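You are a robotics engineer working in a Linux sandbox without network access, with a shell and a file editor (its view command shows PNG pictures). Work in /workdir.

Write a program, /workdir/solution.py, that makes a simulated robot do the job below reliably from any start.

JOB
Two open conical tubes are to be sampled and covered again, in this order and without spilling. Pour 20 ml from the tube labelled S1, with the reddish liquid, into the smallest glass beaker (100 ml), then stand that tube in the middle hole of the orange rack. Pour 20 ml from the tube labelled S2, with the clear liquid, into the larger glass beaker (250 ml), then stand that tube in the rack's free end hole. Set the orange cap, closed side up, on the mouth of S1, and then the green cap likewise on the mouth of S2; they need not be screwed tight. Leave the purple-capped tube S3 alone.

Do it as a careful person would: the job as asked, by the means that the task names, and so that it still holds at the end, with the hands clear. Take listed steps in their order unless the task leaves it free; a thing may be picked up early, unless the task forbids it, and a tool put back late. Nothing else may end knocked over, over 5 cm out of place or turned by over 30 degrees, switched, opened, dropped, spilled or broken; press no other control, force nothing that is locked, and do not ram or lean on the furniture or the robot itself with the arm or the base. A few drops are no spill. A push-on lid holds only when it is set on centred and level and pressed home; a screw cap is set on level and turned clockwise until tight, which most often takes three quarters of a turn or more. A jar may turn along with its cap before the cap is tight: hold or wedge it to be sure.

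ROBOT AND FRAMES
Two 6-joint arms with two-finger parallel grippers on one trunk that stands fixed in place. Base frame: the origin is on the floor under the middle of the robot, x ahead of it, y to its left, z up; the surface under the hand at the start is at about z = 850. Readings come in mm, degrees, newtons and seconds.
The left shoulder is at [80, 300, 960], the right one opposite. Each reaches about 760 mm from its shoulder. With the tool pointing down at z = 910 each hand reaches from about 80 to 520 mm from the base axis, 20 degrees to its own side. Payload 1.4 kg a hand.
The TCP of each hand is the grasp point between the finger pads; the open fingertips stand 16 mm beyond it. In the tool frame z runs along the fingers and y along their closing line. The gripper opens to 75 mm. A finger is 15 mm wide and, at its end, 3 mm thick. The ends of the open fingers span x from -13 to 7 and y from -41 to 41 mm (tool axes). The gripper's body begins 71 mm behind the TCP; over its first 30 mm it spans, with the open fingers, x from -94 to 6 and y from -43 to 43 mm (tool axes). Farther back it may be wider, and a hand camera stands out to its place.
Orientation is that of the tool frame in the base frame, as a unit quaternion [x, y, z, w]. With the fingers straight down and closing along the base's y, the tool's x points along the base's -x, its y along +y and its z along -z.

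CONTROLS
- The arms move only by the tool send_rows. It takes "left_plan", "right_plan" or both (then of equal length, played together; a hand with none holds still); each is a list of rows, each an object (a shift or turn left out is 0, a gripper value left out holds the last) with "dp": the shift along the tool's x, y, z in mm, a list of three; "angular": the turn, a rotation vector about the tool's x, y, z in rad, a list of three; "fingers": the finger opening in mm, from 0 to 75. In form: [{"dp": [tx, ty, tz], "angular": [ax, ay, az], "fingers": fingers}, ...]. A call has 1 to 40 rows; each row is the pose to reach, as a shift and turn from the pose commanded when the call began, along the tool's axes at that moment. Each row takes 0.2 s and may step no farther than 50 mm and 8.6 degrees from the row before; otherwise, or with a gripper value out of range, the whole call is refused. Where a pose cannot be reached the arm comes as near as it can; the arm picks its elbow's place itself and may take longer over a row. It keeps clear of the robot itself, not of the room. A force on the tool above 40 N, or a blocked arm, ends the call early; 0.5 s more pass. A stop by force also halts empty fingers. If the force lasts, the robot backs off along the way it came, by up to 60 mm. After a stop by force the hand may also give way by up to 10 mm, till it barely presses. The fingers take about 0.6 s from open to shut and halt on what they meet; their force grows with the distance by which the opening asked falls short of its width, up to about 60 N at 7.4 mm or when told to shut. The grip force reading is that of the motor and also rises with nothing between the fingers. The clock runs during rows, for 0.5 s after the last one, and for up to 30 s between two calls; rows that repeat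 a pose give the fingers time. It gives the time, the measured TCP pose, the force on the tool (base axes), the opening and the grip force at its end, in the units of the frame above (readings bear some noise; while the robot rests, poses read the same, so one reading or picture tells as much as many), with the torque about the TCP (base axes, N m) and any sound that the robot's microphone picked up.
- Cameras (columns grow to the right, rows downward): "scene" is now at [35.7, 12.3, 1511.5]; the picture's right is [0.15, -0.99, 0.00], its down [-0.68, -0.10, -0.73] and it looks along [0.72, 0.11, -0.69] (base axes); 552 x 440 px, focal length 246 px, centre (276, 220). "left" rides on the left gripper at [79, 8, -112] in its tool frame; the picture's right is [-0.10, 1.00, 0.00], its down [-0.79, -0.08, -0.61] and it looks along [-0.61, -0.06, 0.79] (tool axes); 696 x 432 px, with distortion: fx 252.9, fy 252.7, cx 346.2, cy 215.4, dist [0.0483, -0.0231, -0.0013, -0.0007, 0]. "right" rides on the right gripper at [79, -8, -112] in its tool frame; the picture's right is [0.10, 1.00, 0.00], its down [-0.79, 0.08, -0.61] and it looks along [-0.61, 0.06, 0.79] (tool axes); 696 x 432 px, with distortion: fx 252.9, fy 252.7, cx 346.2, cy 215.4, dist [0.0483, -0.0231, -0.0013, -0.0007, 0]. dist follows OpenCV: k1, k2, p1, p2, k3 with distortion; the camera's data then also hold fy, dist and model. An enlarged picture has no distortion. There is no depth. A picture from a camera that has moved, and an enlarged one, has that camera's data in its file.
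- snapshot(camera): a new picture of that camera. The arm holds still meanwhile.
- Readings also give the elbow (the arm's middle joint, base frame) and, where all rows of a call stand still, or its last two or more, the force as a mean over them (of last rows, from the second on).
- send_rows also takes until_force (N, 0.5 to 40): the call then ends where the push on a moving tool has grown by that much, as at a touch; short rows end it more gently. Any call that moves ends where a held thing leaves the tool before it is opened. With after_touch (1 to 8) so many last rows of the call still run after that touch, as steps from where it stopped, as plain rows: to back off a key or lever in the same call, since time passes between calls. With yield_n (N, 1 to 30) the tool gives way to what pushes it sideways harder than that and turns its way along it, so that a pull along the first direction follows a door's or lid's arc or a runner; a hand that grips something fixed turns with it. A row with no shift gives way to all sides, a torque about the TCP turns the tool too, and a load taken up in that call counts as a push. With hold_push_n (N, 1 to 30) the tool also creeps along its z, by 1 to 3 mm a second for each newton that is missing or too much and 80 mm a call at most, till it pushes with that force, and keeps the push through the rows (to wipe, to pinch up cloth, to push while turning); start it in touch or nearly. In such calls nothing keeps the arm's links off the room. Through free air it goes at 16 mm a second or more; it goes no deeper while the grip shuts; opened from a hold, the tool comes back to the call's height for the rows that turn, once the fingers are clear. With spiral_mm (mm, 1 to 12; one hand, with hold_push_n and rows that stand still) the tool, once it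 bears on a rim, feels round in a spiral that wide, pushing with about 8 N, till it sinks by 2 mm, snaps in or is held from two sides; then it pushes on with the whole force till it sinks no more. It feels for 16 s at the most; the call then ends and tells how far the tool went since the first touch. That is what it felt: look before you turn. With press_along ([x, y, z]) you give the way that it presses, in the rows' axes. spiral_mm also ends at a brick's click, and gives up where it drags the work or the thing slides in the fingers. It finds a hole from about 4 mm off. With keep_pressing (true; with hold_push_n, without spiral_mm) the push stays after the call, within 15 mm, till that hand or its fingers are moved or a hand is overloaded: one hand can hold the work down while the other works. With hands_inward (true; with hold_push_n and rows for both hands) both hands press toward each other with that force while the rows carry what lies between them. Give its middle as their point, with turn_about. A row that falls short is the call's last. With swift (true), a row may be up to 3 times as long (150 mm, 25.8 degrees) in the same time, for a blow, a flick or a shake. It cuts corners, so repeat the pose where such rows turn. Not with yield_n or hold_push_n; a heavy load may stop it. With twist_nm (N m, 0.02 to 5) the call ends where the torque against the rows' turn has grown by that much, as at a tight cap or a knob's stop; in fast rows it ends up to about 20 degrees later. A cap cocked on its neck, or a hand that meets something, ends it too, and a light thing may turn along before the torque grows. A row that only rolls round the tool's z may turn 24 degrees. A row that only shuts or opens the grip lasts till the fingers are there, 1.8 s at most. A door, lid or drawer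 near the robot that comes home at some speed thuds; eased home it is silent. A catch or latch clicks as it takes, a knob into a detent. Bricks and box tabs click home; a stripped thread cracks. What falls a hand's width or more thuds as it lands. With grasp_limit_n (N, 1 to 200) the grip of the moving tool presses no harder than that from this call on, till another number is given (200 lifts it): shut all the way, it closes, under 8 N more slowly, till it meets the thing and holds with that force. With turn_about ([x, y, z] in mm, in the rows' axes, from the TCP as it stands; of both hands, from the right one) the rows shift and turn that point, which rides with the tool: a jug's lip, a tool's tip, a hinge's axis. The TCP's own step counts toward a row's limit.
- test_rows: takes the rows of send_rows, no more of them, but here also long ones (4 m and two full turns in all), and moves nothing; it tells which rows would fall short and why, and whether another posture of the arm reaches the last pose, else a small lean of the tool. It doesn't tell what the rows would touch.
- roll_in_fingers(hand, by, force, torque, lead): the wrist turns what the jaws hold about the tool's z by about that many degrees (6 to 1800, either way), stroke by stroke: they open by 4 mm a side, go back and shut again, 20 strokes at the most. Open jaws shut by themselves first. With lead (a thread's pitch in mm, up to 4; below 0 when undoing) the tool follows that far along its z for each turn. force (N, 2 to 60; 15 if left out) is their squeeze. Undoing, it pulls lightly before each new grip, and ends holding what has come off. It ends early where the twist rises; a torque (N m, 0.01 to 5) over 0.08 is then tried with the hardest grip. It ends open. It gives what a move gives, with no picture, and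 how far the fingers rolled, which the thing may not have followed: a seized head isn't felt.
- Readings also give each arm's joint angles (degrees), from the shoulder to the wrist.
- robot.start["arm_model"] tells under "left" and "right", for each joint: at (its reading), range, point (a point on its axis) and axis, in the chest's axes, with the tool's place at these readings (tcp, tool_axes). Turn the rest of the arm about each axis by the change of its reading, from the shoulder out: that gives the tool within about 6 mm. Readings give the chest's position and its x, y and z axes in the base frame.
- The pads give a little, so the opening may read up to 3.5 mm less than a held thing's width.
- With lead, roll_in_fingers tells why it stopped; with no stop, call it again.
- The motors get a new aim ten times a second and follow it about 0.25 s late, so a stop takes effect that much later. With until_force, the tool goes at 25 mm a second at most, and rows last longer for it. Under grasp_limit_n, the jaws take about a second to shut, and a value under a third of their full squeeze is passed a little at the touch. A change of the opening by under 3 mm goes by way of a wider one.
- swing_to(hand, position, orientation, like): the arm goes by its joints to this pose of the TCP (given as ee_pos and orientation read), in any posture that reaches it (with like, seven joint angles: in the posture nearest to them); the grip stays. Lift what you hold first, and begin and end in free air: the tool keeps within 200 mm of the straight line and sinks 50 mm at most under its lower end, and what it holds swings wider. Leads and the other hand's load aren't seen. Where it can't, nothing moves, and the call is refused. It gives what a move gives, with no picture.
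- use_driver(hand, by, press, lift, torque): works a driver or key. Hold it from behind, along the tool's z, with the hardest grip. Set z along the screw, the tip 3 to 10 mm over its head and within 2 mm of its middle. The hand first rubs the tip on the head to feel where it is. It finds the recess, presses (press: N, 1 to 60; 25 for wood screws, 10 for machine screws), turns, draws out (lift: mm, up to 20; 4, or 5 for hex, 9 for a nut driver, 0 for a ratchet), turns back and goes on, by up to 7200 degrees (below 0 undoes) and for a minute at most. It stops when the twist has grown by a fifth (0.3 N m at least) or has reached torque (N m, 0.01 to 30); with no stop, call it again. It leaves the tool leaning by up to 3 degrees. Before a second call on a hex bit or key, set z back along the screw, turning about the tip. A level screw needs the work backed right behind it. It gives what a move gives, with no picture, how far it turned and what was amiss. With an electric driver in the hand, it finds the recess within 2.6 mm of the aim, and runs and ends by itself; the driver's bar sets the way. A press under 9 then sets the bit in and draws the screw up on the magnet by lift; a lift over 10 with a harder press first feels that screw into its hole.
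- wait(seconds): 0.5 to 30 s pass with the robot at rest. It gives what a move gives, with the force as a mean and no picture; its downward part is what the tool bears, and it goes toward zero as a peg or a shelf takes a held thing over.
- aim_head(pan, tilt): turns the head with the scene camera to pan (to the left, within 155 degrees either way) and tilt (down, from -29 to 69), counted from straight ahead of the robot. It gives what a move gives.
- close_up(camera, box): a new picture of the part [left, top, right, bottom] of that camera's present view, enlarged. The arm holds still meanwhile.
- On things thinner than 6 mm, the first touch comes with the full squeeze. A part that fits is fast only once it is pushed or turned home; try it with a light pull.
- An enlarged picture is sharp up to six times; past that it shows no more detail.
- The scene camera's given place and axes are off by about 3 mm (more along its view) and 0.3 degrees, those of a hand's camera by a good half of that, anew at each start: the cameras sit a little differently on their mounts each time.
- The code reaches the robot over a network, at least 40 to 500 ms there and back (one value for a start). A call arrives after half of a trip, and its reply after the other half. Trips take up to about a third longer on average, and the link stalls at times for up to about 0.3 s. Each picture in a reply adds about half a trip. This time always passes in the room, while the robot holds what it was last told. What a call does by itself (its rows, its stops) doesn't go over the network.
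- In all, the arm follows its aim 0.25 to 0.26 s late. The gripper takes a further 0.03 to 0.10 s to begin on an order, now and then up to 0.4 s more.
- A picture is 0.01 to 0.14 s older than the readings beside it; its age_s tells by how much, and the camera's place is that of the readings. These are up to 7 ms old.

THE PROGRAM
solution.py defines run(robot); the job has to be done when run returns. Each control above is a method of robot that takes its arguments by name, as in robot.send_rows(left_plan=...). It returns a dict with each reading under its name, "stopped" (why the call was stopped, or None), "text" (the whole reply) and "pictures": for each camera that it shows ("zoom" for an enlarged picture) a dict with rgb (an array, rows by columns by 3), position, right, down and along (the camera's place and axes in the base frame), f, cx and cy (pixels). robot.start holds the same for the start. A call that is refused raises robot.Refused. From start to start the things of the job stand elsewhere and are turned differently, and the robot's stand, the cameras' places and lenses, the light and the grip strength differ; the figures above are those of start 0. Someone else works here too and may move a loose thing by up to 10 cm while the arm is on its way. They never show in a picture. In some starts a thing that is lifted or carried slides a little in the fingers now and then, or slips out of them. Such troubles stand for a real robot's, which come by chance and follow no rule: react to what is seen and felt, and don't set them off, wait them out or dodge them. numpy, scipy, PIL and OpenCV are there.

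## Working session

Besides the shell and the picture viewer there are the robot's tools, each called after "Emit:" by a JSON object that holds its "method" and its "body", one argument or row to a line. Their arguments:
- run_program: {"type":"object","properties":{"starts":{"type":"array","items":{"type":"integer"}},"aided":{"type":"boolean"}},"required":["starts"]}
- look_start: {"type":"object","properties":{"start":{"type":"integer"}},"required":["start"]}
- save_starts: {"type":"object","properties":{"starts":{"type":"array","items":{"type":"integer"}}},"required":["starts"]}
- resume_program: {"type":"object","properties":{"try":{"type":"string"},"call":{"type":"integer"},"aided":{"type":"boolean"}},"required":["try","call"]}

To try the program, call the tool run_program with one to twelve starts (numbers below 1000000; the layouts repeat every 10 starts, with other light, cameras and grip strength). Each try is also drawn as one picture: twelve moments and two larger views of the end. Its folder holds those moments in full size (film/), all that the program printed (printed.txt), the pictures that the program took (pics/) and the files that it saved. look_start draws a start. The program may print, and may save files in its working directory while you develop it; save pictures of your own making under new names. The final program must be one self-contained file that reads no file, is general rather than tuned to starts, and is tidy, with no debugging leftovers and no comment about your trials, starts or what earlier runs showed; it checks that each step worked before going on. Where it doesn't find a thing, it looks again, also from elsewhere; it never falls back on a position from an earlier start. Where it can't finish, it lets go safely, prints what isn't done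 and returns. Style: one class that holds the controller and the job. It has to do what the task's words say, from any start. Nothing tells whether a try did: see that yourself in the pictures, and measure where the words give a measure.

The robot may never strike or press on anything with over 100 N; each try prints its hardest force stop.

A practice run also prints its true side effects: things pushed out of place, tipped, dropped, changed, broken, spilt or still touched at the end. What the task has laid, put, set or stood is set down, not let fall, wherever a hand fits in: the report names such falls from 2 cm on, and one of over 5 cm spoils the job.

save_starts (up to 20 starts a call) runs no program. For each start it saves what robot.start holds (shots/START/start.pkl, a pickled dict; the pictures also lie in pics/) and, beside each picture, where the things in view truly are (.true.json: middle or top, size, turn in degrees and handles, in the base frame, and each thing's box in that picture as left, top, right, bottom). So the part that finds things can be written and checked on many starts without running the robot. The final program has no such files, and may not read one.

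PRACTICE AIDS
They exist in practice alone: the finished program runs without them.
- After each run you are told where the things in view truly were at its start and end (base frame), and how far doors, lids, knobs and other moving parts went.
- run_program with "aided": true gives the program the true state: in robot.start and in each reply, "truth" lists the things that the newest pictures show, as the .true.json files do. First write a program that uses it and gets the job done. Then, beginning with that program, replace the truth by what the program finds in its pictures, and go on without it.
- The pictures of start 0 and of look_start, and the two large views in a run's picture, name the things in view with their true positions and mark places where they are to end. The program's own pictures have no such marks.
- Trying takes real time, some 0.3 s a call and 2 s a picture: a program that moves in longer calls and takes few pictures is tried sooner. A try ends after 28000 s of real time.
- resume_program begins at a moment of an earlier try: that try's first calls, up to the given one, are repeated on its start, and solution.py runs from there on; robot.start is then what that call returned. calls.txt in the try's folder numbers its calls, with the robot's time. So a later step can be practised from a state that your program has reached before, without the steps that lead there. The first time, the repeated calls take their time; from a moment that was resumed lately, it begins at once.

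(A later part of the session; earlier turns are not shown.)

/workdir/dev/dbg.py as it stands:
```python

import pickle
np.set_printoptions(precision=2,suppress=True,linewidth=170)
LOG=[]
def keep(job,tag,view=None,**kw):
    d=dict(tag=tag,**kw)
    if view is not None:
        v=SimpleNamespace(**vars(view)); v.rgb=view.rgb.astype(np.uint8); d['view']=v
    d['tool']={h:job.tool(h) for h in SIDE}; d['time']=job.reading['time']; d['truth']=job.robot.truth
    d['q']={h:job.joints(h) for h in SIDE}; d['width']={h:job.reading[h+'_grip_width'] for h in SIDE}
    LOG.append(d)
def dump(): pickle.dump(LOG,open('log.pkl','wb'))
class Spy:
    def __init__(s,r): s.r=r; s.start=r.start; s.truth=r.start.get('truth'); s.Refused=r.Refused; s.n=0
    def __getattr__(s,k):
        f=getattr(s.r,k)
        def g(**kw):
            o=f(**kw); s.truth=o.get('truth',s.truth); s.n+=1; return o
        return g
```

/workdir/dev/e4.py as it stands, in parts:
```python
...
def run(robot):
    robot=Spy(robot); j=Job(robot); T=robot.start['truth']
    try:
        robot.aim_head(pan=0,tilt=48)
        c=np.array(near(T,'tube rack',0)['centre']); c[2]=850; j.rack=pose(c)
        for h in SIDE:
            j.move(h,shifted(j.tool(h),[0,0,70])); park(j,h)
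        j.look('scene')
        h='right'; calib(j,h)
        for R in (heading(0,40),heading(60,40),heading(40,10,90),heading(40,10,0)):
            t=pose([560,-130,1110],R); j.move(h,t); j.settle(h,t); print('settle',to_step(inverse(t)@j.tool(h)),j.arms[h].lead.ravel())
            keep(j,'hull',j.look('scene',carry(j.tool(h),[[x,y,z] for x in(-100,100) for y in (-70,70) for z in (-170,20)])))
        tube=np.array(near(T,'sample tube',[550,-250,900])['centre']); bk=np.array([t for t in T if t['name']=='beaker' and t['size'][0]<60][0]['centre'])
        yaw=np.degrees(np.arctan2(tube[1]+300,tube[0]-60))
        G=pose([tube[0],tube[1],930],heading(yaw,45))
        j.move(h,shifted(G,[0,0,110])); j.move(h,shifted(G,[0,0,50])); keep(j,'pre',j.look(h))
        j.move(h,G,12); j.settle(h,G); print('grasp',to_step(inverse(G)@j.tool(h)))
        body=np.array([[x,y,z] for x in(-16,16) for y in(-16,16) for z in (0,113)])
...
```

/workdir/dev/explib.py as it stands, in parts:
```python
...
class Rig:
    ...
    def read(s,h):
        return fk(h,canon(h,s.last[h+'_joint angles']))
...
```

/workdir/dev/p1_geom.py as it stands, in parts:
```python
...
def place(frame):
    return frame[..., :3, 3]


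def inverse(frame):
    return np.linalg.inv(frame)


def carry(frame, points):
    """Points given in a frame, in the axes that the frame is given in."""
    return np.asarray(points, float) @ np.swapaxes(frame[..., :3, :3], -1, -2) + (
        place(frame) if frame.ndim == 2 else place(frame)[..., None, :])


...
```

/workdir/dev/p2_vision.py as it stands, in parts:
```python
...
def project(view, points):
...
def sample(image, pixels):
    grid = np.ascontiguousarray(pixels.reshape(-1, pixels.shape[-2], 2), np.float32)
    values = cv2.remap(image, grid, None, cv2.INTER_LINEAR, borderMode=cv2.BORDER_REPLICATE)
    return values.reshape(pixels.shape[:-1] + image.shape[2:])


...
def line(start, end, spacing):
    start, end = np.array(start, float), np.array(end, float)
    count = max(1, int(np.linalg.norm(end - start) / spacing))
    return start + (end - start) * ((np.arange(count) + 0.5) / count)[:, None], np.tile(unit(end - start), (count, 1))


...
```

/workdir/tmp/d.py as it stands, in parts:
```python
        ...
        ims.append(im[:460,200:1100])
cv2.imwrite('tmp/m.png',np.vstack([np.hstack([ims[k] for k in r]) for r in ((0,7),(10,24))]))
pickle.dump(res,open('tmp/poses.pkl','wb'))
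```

Emit:
{"method": "run_program", "body": {
  "starts": [7],
  "aided": true
}}

```text
start 7: the program crashed; ended at 33 s after 21 calls; force stops 0; side effects: none; picture: runs/007_start7/film.png
truly, at the start (base frame, mm): sample tube middle [531.0, -212.0, 906.0], turned 173.0 degrees; beaker middle [589.0, -108.0, 886.0], turned -177.0 degrees; tube rack hole 3 top [430.0, 0.0, 854.0], turned -90.0 degrees; sample tube middle [541.0, 204.0, 906.0], turned -24.0 degrees; beaker middle [651.0, 91.0, 898.0], turned -77.0 degrees; tube rack hole 1 top [430.0, 84.0, 854.0], turned -90.0 degrees; tube cap middle [460.0, 180.0, 856.0], turned -90.0 degrees; tube cap middle [480.0, 250.0, 856.0], turned -90.0 degrees; sample tube middle [430.0, -84.0, 910.0], turned -90.0 degrees; tube cap middle [430.0, -84.0, 964.0], turned -90.0 degrees; tube rack middle [430.0, 0.0, 877.0], turned -90.0 degrees; tip drawer middle [575.0, 500.0, 716.0], slid to 0.0 (shut 0.0, open 380.0); sponge middle [750.0, -240.0, 866.0]; lab cleaner bottle trigger middle [743.0, -345.0, 1030.0], turned to -0.0 degrees (shut 0.0, open 20.0); lab cleaner bottle middle [770.0, -360.0, 962.0], turned -30.0 degrees; pipette stand middle [740.0, 500.0, 959.0], turned -90.0 degrees
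truly, at the end (base frame, mm): sample tube middle [531.0, -212.0, 906.0], turned 173.0 degrees; beaker middle [589.0, -108.0, 886.0], turned -177.0 degrees; tube rack hole 3 top [430.0, 0.0, 854.0], turned -90.0 degrees; sample tube middle [541.0, 204.0, 906.0], turned -24.0 degrees; beaker middle [651.0, 91.0, 898.0], turned -77.0 degrees; tube rack hole 1 top [430.0, 84.0, 854.0], turned -90.0 degrees; tube cap middle [460.0, 180.0, 856.0], turned -90.0 degrees; tube cap middle [480.0, 250.0, 856.0], turned -90.0 degrees; tube cap middle [430.0, -84.0, 964.0], turned -90.0 degrees; sample tube middle [430.0, -84.0, 910.0], turned -90.0 degrees; lab cleaner bottle trigger middle [743.0, -345.0, 1030.0], turned to -0.0 degrees (shut 0.0, open 20.0); tube rack middle [430.0, 0.0, 877.0], turned -90.0 degrees; dial middle [780.0, -130.0, 898.0], turned to 0.0 degrees (shut 0.0, open 355.0); kitchen timer middle [780.0, -130.0, 867.0], turned -90.0 degrees; sponge middle [750.0, -240.0, 866.0]; lab cleaner bottle middle [770.0, -360.0, 962.0], turned -30.0 degrees
truly, parts that move: tip drawer slides from 0 (shut) to 380 (open) mm: 0 at the start, 0 to 0 on the way, 0 at the end; lab cleaner bottle trigger turns from 0 (shut) to 20 (open) degrees: -0 at the start, -0 to -0 on the way, -0 at the end; dial turns from 0 (shut) to 355 (open) degrees: 0 at the start, 0 to 0 on the way, 0 at the end; pipette plunger slides from 0 (shut) to 14 (open) mm: -0 at the start, -0 to -0 on the way, -0 at the end
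rack right 207 0.88 [-10.63  -6.52 -12.1    2.06   5.09  -3.25]
rack right 183 0.84 [-1.13 -0.1  -0.46 -0.41  0.47 -0.07]
rack right 189 0.91 [ 0.55  0.5   0.24 -0.02 -0.87 -0.36]
rack right 91 0.81 [-1.39  0.71  1.58  0.09  0.56  0.56]
[ -0.52  -0.4   -0.34  -2.34   2.01  -5.52 -15.93  12.18  -0.23  -0.92  -1.08   0.95  -0.13   0.15   0.13]
settle [ 0.47 -0.58  1.31  0.12 -0.06  0.05] [-0.25 -0.5  -0.52  0.01 -0.43 -0.3   0.24  0.51  0.17  0.1   0.3   0.23]
Traceback (most recent call last):
  File "solution.py", line 543, in run
    t=pose([560,-130,1110],R); j.move(h,t); j.settle(h,t); print('settle',to_step(inverse(t)@j.tool(h)),j.arms[h].lead.ravel())
                               ~~~~~~^^^^^
  File "solution.py", line 465, in move
    self.follow(hand, between(self.tool(hand), target, mm, degrees), fingers)
    ~~~~~~~~~~~^^^^^^^^^^^^^^^^^^^^^^^^^^^^^^^^^^^^^^^^^^^^^^^^^^^^^^^^^^^^^^
  File "solution.py", line 451, in follow
    raise Trouble(f"a pose is out of the {hand} arm's reach")
<run_path>.Trouble: a pose is out of the right arm's reach
```

```bash
cd /workdir; sed -i 's/t=pose(\[560,-130,1110\],R)/t=pose([490,-130,1090],R)/; s/heading(60,40)/heading(55,40)/; s/heading(40,10,90),heading(40,10,0)/heading(40,10,-90),heading(40,10,0)/' dev/e4.py; cat dev/p1_geom.py dev/p2_vision.py dev/p3_arm.py dev/dbg.py dev/e4.py > solution.py
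```

```text
(no output)
```

Emit:
{"method": "run_program", "body": {
  "starts": [7],
  "aided": true
}}

```text
start 7: the program crashed; ended at 115 s after 74 calls; force stops 0; side effects: spilled 3 ml or g; sample is still touched; sample is still touched; sample/cap is still touched; something was spilt; picture: runs/008_start7/film.png
truly, at the start (base frame, mm): sample tube middle [531.0, -212.0, 906.0], turned 173.0 degrees; beaker middle [589.0, -108.0, 886.0], turned -177.0 degrees; tube rack hole 3 top [430.0, 0.0, 854.0], turned -90.0 degrees; sample tube middle [541.0, 204.0, 906.0], turned -24.0 degrees; beaker middle [651.0, 91.0, 898.0], turned -77.0 degrees; tube rack hole 1 top [430.0, 84.0, 854.0], turned -90.0 degrees; tube cap middle [460.0, 180.0, 856.0], turned -90.0 degrees; tube cap middle [480.0, 250.0, 856.0], turned -90.0 degrees; sample tube middle [430.0, -84.0, 910.0], turned -90.0 degrees; tube cap middle [430.0, -84.0, 964.0], turned -90.0 degrees; tube rack middle [430.0, 0.0, 877.0], turned -90.0 degrees; tip drawer middle [575.0, 500.0, 716.0], slid to 0.0 (shut 0.0, open 380.0); sponge middle [750.0, -240.0, 866.0]; lab cleaner bottle trigger middle [743.0, -345.0, 1030.0], turned to -0.0 degrees (shut 0.0, open 20.0); lab cleaner bottle middle [770.0, -360.0, 962.0], turned -30.0 degrees; pipette stand middle [740.0, 500.0, 959.0], turned -90.0 degrees
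truly, at the end (base frame, mm): sample tube middle [615.0, -166.0, 1011.0], turned -169.0 degrees; beaker middle [589.0, -108.0, 886.0], turned -177.0 degrees; tube rack hole 3 top [430.0, 0.0, 854.0], turned -90.0 degrees; sample tube middle [541.0, 204.0, 906.0], turned -24.0 degrees; beaker middle [651.0, 91.0, 898.0], turned -77.0 degrees; tube rack hole 1 top [430.0, 84.0, 854.0], turned -90.0 degrees; tube cap middle [460.0, 180.0, 856.0], turned -90.0 degrees; tube cap middle [480.0, 250.0, 856.0], turned -90.0 degrees; tube cap middle [429.0, -80.0, 965.0], turned -90.0 degrees; dial middle [780.0, -130.0, 898.0], turned to 0.0 degrees (shut 0.0, open 355.0); sample tube middle [430.0, -82.0, 911.0], turned -90.0 degrees; sponge middle [750.0, -240.0, 866.0]; kitchen timer middle [780.0, -130.0, 867.0], turned -90.0 degrees; lab cleaner bottle trigger middle [743.0, -345.0, 1030.0], turned to -0.0 degrees (shut 0.0, open 20.0); tube rack middle [430.0, 0.0, 877.0], turned -90.0 degrees; lab cleaner bottle middle [770.0, -360.0, 962.0], turned -30.0 degrees
truly, parts that move: tip drawer slides from 0 (shut) to 380 (open) mm: 0 at the start, 0 to 0 on the way, 0 at the end; lab cleaner bottle trigger turns from 0 (shut) to 20 (open) degrees: -0 at the start, -0 to -0 on the way, -0 at the end; dial turns from 0 (shut) to 355 (open) degrees: 0 at the start, 0 to 0 on the way, 0 at the end; pipette plunger slides from 0 (shut) to 14 (open) mm: -0 at the start, -0 to -0 on the way, -0 at the end
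th 28.0 28.0 21.2 {'name': 'sample tube', 'centre': [531.0, -210.0, 907.0], 'size': [29.0, 28.0, 113.0], 'yaw': 173.0, 'tilt': 1, 'foot_top_z': [850.0, 964.0]}
gripped 69.7 model [ 531.02 -212.94  906.08] 0.0 true [531.0, -210.0, 907.0] 1 173.0
lifted 72.7 model [ 531.17 -212.09  961.72] 0.6 true [531.0, -210.0, 962.0] 1 174.0
over 75.7 model [ 596.32 -127.94  993.25] 0.3 true [595.0, -127.0, 994.0] 1 -177.0
62 80.3 model [ 611.63 -167.45  954.77] 61.6 true [613.0, -164.0, 955.0] 63 -173.0
67 83.7 model [ 610.43 -167.79  948.72] 66.7 true [612.0, -164.0, 949.0] 68 -171.0
67w 83.7 model [ 610.43 -167.79  948.72] 66.7 true [612.0, -164.0, 948.0] 68 -171.0
70 90.2 model [ 611.51 -166.42  965.28] 69.9 true [613.0, -164.0, 966.0] 71 -171.0
70w 90.2 model [ 611.51 -166.42  965.28] 69.9 true [613.0, -164.0, 966.0] 71 -171.0
73 96.8 model [ 613.96 -166.15  984.19] 72.3 true [615.0, -163.0, 985.0] 73 -170.0
73w 96.8 model [ 613.96 -166.15  984.19] 72.3 true [615.0, -162.0, 985.0] 73 -170.0
up73 105.9 model [ 594.67 -125.69  988.84] 0.8 true [593.0, -123.0, 990.0] 1 -177.0
STOP time: 115.2
left_ee_pos: [329.0, 360.8, 1061.2]
left_orientation: [-0.083, 0.935, 0.03, 0.345]
left_wrist_force: [0.3, -0.3, 0.5]
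left_wrist_torque: [-0.03, 0.04, 0.01]
left_grip_width: 74.8
left_grasp_force: 0.1
left_joint angles: [-13.7, -24.3, 0.0, 111.5, 52.4, 87.7, -2.7]
left_elbow: [-29.3, 278 [-0.35 -6.67 -2.28  0.81 -0.42  0.31]
Traceback (most recent call last):
  File "solution.py", line 573, in run
    tilt(0,68,4); tilt(68,77,.5); robot.wait(seconds=5); pics('77'); tilt(77,0,4); pics('up77')
                  ~~~~^^^^^^^^^^
  File "solution.py", line 567, in tilt
    n=int(np.ceil(abs(b-a)/step)); j.follow(h,[at(t,95*max(0,np.cos(np.radians(t))-.3)/.7+ 10*(t<60)*(60-t)/60) for t in np.linspace(a,b,n+1)[1:]])
                                   ~~~~~~~~^^^^^^^^^^^^^^^^^^^^^^^^^^^^^^^^^^^^^^^^^^^^^^^^^^^^^^^^^^^^^^^^^^^^^^^^^^^^^^^^^^^^^^^^^^^^^^^^^^^^^^^^
  File "solution.py", line 458, in follow
    self.play(hand, aims + [aims[-1]] * rest, fingers)
    ~~~~~~~~~^^^^^^^^^^^^^^^^^^^^^^^^^^^^^^^^^^^^^^^^^
  File "solution.py", line 444, in play
    raise Trouble(f"the {hand} arm was stopped: {self.reading['stopped']}")
<run_path>.Trouble: the right arm was stopped: None
```

```bash
cd /workdir; head -14 runs/008_start7/printed.txt; cat runs/008_start7/calls.txt | tail -42 | tr '\n' ';'; cat > tmp/show.py <<'E'
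import sys,pickle,cv2,numpy as np,re
run,pat=sys.argv[1],sys.argv[2]; n=int(sys.argv[3]) if len(sys.argv)>3 else 3; sc=float(sys.argv[4]) if len(sys.argv)>4 else 1
L=pickle.load(open(f'runs/{run}/log.pkl','rb'))
ims=[]
for i,e in enumerate(L):
    if 'view' in e and re.search(pat,f"{i} {e['tag']}"):
        im=e['view'].rgb[:,:,::-1].copy()
        if im.shape[1]==696 and not (len(sys.argv)>5): im=im[::-1,::-1].copy()
        cv2.putText(im,f"{i} {e['tag']}",(4,16),0,0.55,(255,0,255),2); ims.append(im)
h=max(i.shape[0] for i in ims); w=max(i.shape[1] for i in ims); R=(len(ims)+n-1)//n
m=np.zeros((R*h,n*w,3),np.uint8)
for k,i in enumerate(ims): m[k//n*h:k//n*h+i.shape[0],k%n*w:k%n*w+i.shape[1]]=i
cv2.imwrite('tmp/m.png',cv2.resize(m,None,fx=sc,fy=sc,interpolation=cv2.INTER_AREA if sc<1 else cv2.INTER_CUBIC))
E
python3 tmp/show.py 008_start7 'hull|scene' 4 .75
```

```text
rack right 206 0.87 [-10.26  -6.24 -12.01   1.98   5.16  -3.35]
rack right 183 0.84 [-1.08 -0.23  0.08 -0.22  0.32  0.01]
rack right 187 0.91 [ 0.07 -0.89 -0.72 -0.09 -0.74 -0.4 ]
rack right 90 0.79 [-0.57  1.    1.54  0.12  0.57  0.58]
[ -0.19  -0.09  -0.32  -2.73   2.19  -5.25 -16.61   9.43   1.38  -0.67  -0.71   1.11  -0.12   0.16   0.12]
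settle [ 3.14 -1.98  2.78  0.52  0.42 -0.41] [-0.25 -0.62 -0.46 -0.3  -0.41 -0.17  0.21  0.33  0.31  0.25  0.26  0.11]
settle [-0.11  0.03 -0.58  0.03 -0.14 -0.12] [-0.15 -0.53 -0.46 -0.15 -0.51 -0.16  0.2   0.35  0.2   0.34  0.26  0.1 ]
settle [-0.09 -0.34  0.14  0.12 -0.3  -0.23] [-0.15 -0.53 -0.46 -0.27 -0.36 -0.21  0.2   0.28  0.34  0.34  0.41  0.1 ]
settle [-0.14  0.43  0.28 -0.14  0.11 -0.19] [-0.17 -0.53 -0.37 -0.27 -0.33 -0.21  0.2   0.26  0.34  0.22  0.41  0.21]
grasp [ 0.27  0.3  -0.3   0.09  0.18  0.15]
width 28.0 28.0 21.2 {'name': 'sample tube', 'centre': [531.0, -210.0, 907.0], 'size': [29.0, 28.0, 113.0], 'yaw': 173.0, 'tilt': 1, 'foot_top_z': [850.0, 964.0]}
gripped 69.7 model [ 531.02 -212.94  906.08] 0.0 true [531.0, -210.0, 907.0] 1 173.0
lifted 72.7 model [ 531.17 -212.09  961.72] 0.6 true [531.0, -210.0, 962.0] 1 174.0
over 75.7 model [ 596.32 -127.94  993.25] 0.3 true [595.0, -127.0, 994.0] 1 -177.0
33 54.4 s send_rows;34 54.5 s close_up;35 57.5 s send_rows;36 59.4 s send_rows;37 59.5 s snapshot;38 61.9 s send_rows;39 63.2 s send_rows;40 64.4 s send_rows;41 64.6 s snapshot;42 68.4 s send_rows;43 69.7 s send_rows;44 69.8 s close_up;45 70.1 s close_up;46 72.7 s send_rows;47 72.8 s close_up;48 73.1 s close_up;49 75.7 s send_rows;50 75.8 s close_up;51 76.1 s close_up;52 80.3 s send_rows;53 80.5 s close_up;54 80.7 s close_up;55 83.7 s send_rows;56 83.8 s close_up;57 84.2 s close_up;58 87.9 s wait;59 88.1 s close_up;60 90.2 s send_rows;61 90.4 s close_up;62 90.7 s close_up;63 94.5 s wait;64 94.6 s close_up;65 96.8 s send_rows;66 97.0 s close_up;67 97.2 s close_up;68 101.0 s wait;69 101.2 s close_up;70 105.9 s send_rows;71 106.1 s close_up;72 106.4 s close_up;73 110.8 s send_rows;74 115.2 s send_rows;
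```

View /workdir/tmp/m.png

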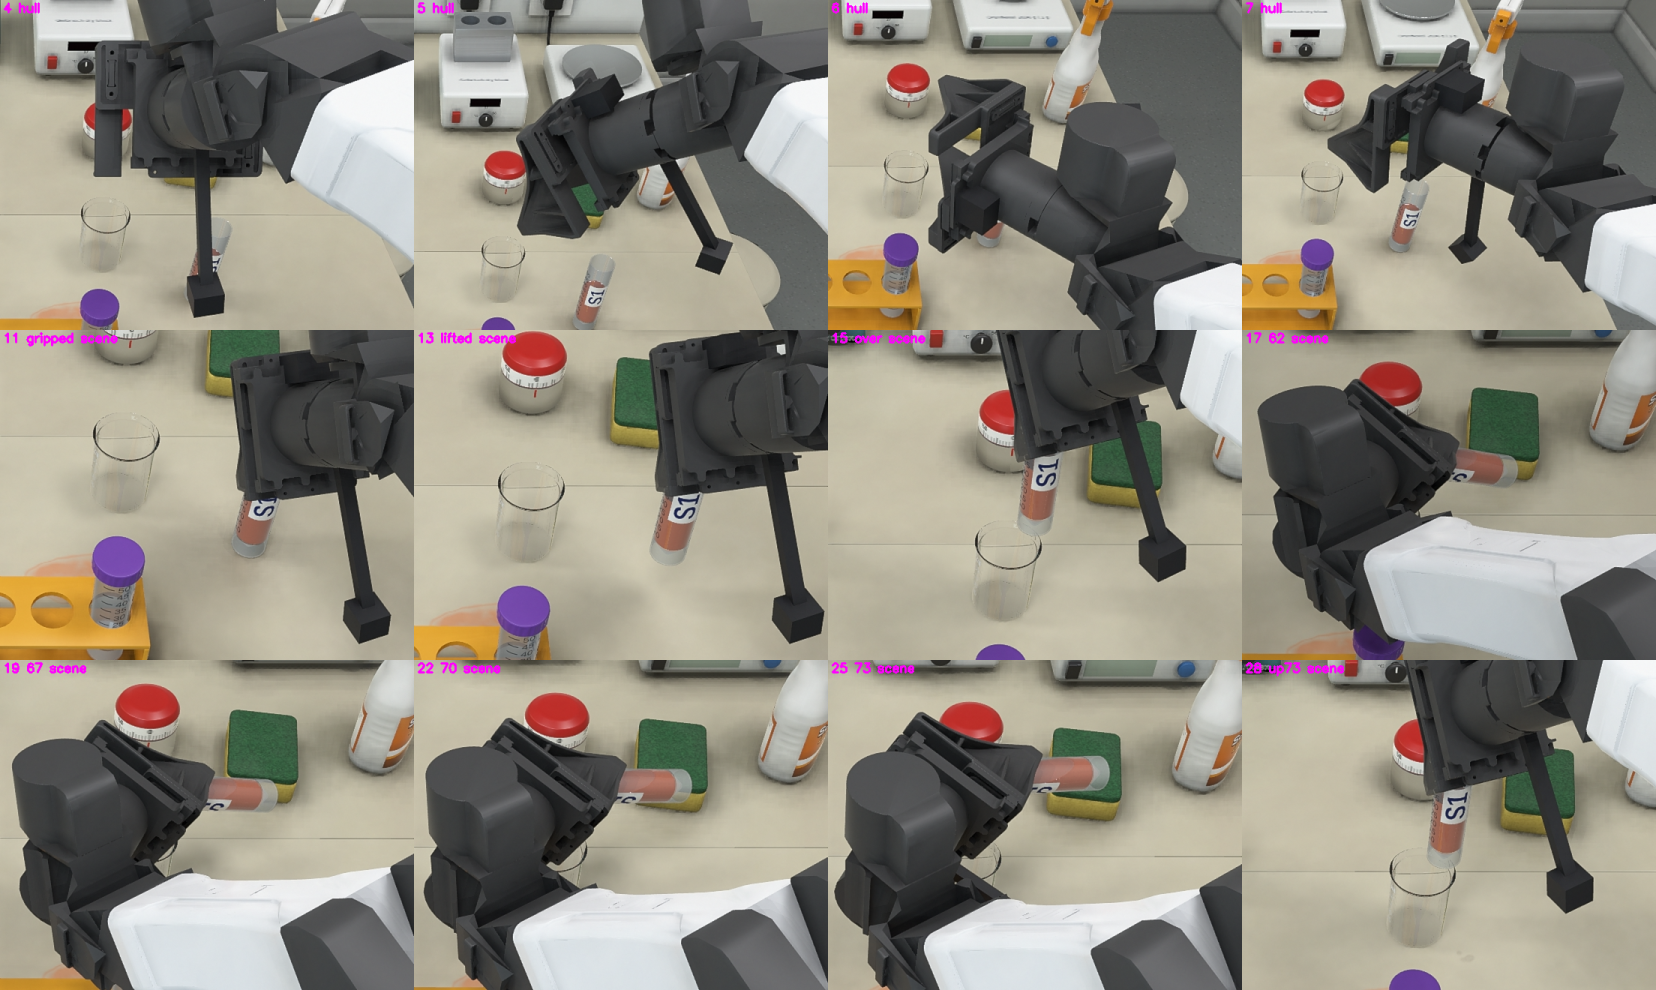

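```bash
cd /workdir; python3 tmp/show.py 008_start7 '^(8|9|10|12|14|16|18|20|21|23|24|26|27) ' 4 .62
```

```text
(no output)
```

View /workdir/tmp/m.png

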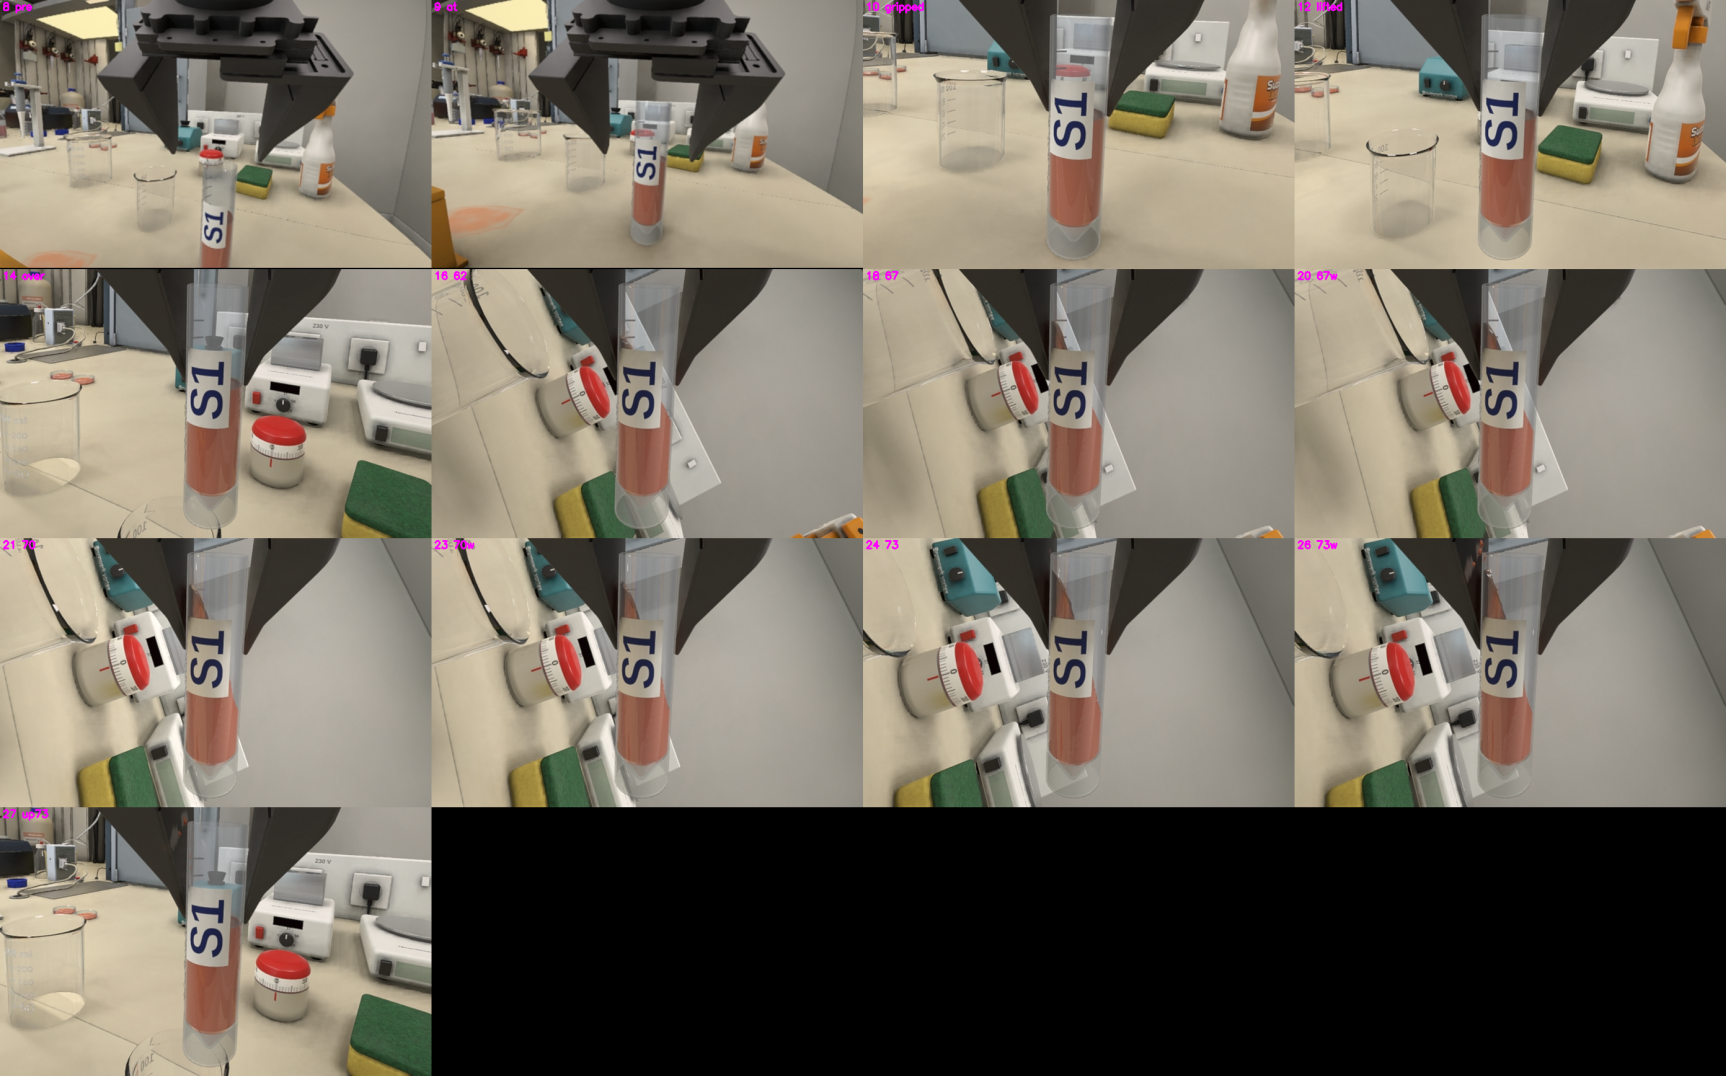

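```bash
cd /workdir; cat > tmp/lib.py <<'E'
exec(open('/workdir/dev/p1_geom.py').read()); exec(open('/workdir/dev/p2_vision.py').read())
import pickle,json,sys,glob
np.set_printoptions(precision=2,suppress=True,linewidth=170)
def load(run):
    L=pickle.load(open(f'/workdir/runs/{run}/log.pkl','rb'))
    for e in L:
        if 'view' in e: e['view'].rgb=e['view'].rgb.astype(np.float32)
    return L
def canvas(v,s=2,gain=1): return cv2.resize(np.clip(255*(v.rgb[:,:,::-1]/255)**(1/gain),0,255).astype(np.uint8),None,fx=s,fy=s,interpolation=cv2.INTER_CUBIC)
def pts(im,uv,col=(255,0,0),s=2,r=1):
    for u in np.reshape(uv,(-1,2)): cv2.circle(im,(int(round((u[0]+.5)*s-.5)),int(round((u[1]+.5)*s-.5))),r,col,-1)
def poly(im,uv,col=(255,0,0),s=2,closed=False): cv2.polylines(im,[((uv+.5)*s*16-8).astype(np.int32)],closed,col,1,cv2.LINE_AA,4)
def grid(ims,n,sc=1,out='/workdir/tmp/m.png'):
    h=max(i.shape[0] for i in ims); w=max(i.shape[1] for i in ims); R=(len(ims)+n-1)//n
    m=np.zeros((R*h,n*w,3),np.uint8)
    for k,i in enumerate(ims): m[k//n*h:k//n*h+i.shape[0],k%n*w:k%n*w+i.shape[1]]=i
    cv2.imwrite(out,m if sc==1 else cv2.resize(m,None,fx=sc,fy=sc,interpolation=cv2.INTER_AREA))
E
cat > tmp/f.py <<'E'
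exec(open('tmp/lib.py').read())
L=load('008_start7')
ims=[]
def rect(v,T,plane,val,a,b,k=4):
    A,B=np.meshgrid(np.arange(a[0],a[1],1/k),np.arange(b[0],b[1],1/k))
    P=np.stack([A,np.full(A.shape,val),B] if plane=='y' else [np.full(A.shape,val),A,B] if plane=='x' else [A,B,np.full(A.shape,val)],-1)
    im=(255*(sample(v.rgb,project(v,carry(T,P.reshape(-1,3))).reshape(A.shape+(2,)))[:,:,::-1]/255)**.5).astype(np.uint8).copy()
    for x in range(int(np.ceil(a[0]/20))*20,a[1],20):
        cv2.line(im,((x-a[0])*k,0),((x-a[0])*k,2000),(255,0,0),1); cv2.putText(im,str(x),((x-a[0])*k+2,12),0,.45,(0,0,255),1)
    for z in range(int(np.ceil(b[0]/20))*20,b[1],20):
        cv2.line(im,(0,(z-b[0])*k),(2000,(z-b[0])*k),(255,0,0),1); cv2.putText(im,str(z),(0,(z-b[0])*k-2),0,.45,(0,0,255),1)
    return im
e=L[9]; ims.append(rect(e['view'],e['tool']['right'],'y',37.5,(-100,30),(-100,30)))
ims.append(rect(e['view'],e['tool']['right'],'y',-37.5,(-100,30),(-100,30)))
e=L[5]; ims.append(rect(e['view'],e['tool']['right'],'y',-45,(-100,30),(-100,30)))
e=L[4]; ims.append(rect(e['view'],e['tool']['right'],'z',-75,(-110,20),(-80,80)))
e=L[6]; ims.append(rect(e['view'],e['tool']['right'],'y',37.5,(-100,30),(-100,30)))
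e=L[9]; ims.append(rect(e['view'],e['tool']['right'],'x',5,(-80,80),(-100,30)))
grid(ims,3,.9)
for k in (4,5,6,7): print(carry(inverse(L[k]['tool']['right']),place(L[k]['view'].frame)))
E
python3 tmp/f.py
```

```text
[ -23.4   126.21 -620.99]
[-219.4   448.39 -385.06]
[-393.62 -364.15 -332.01]
[-362.71  392.65 -334.68]
```

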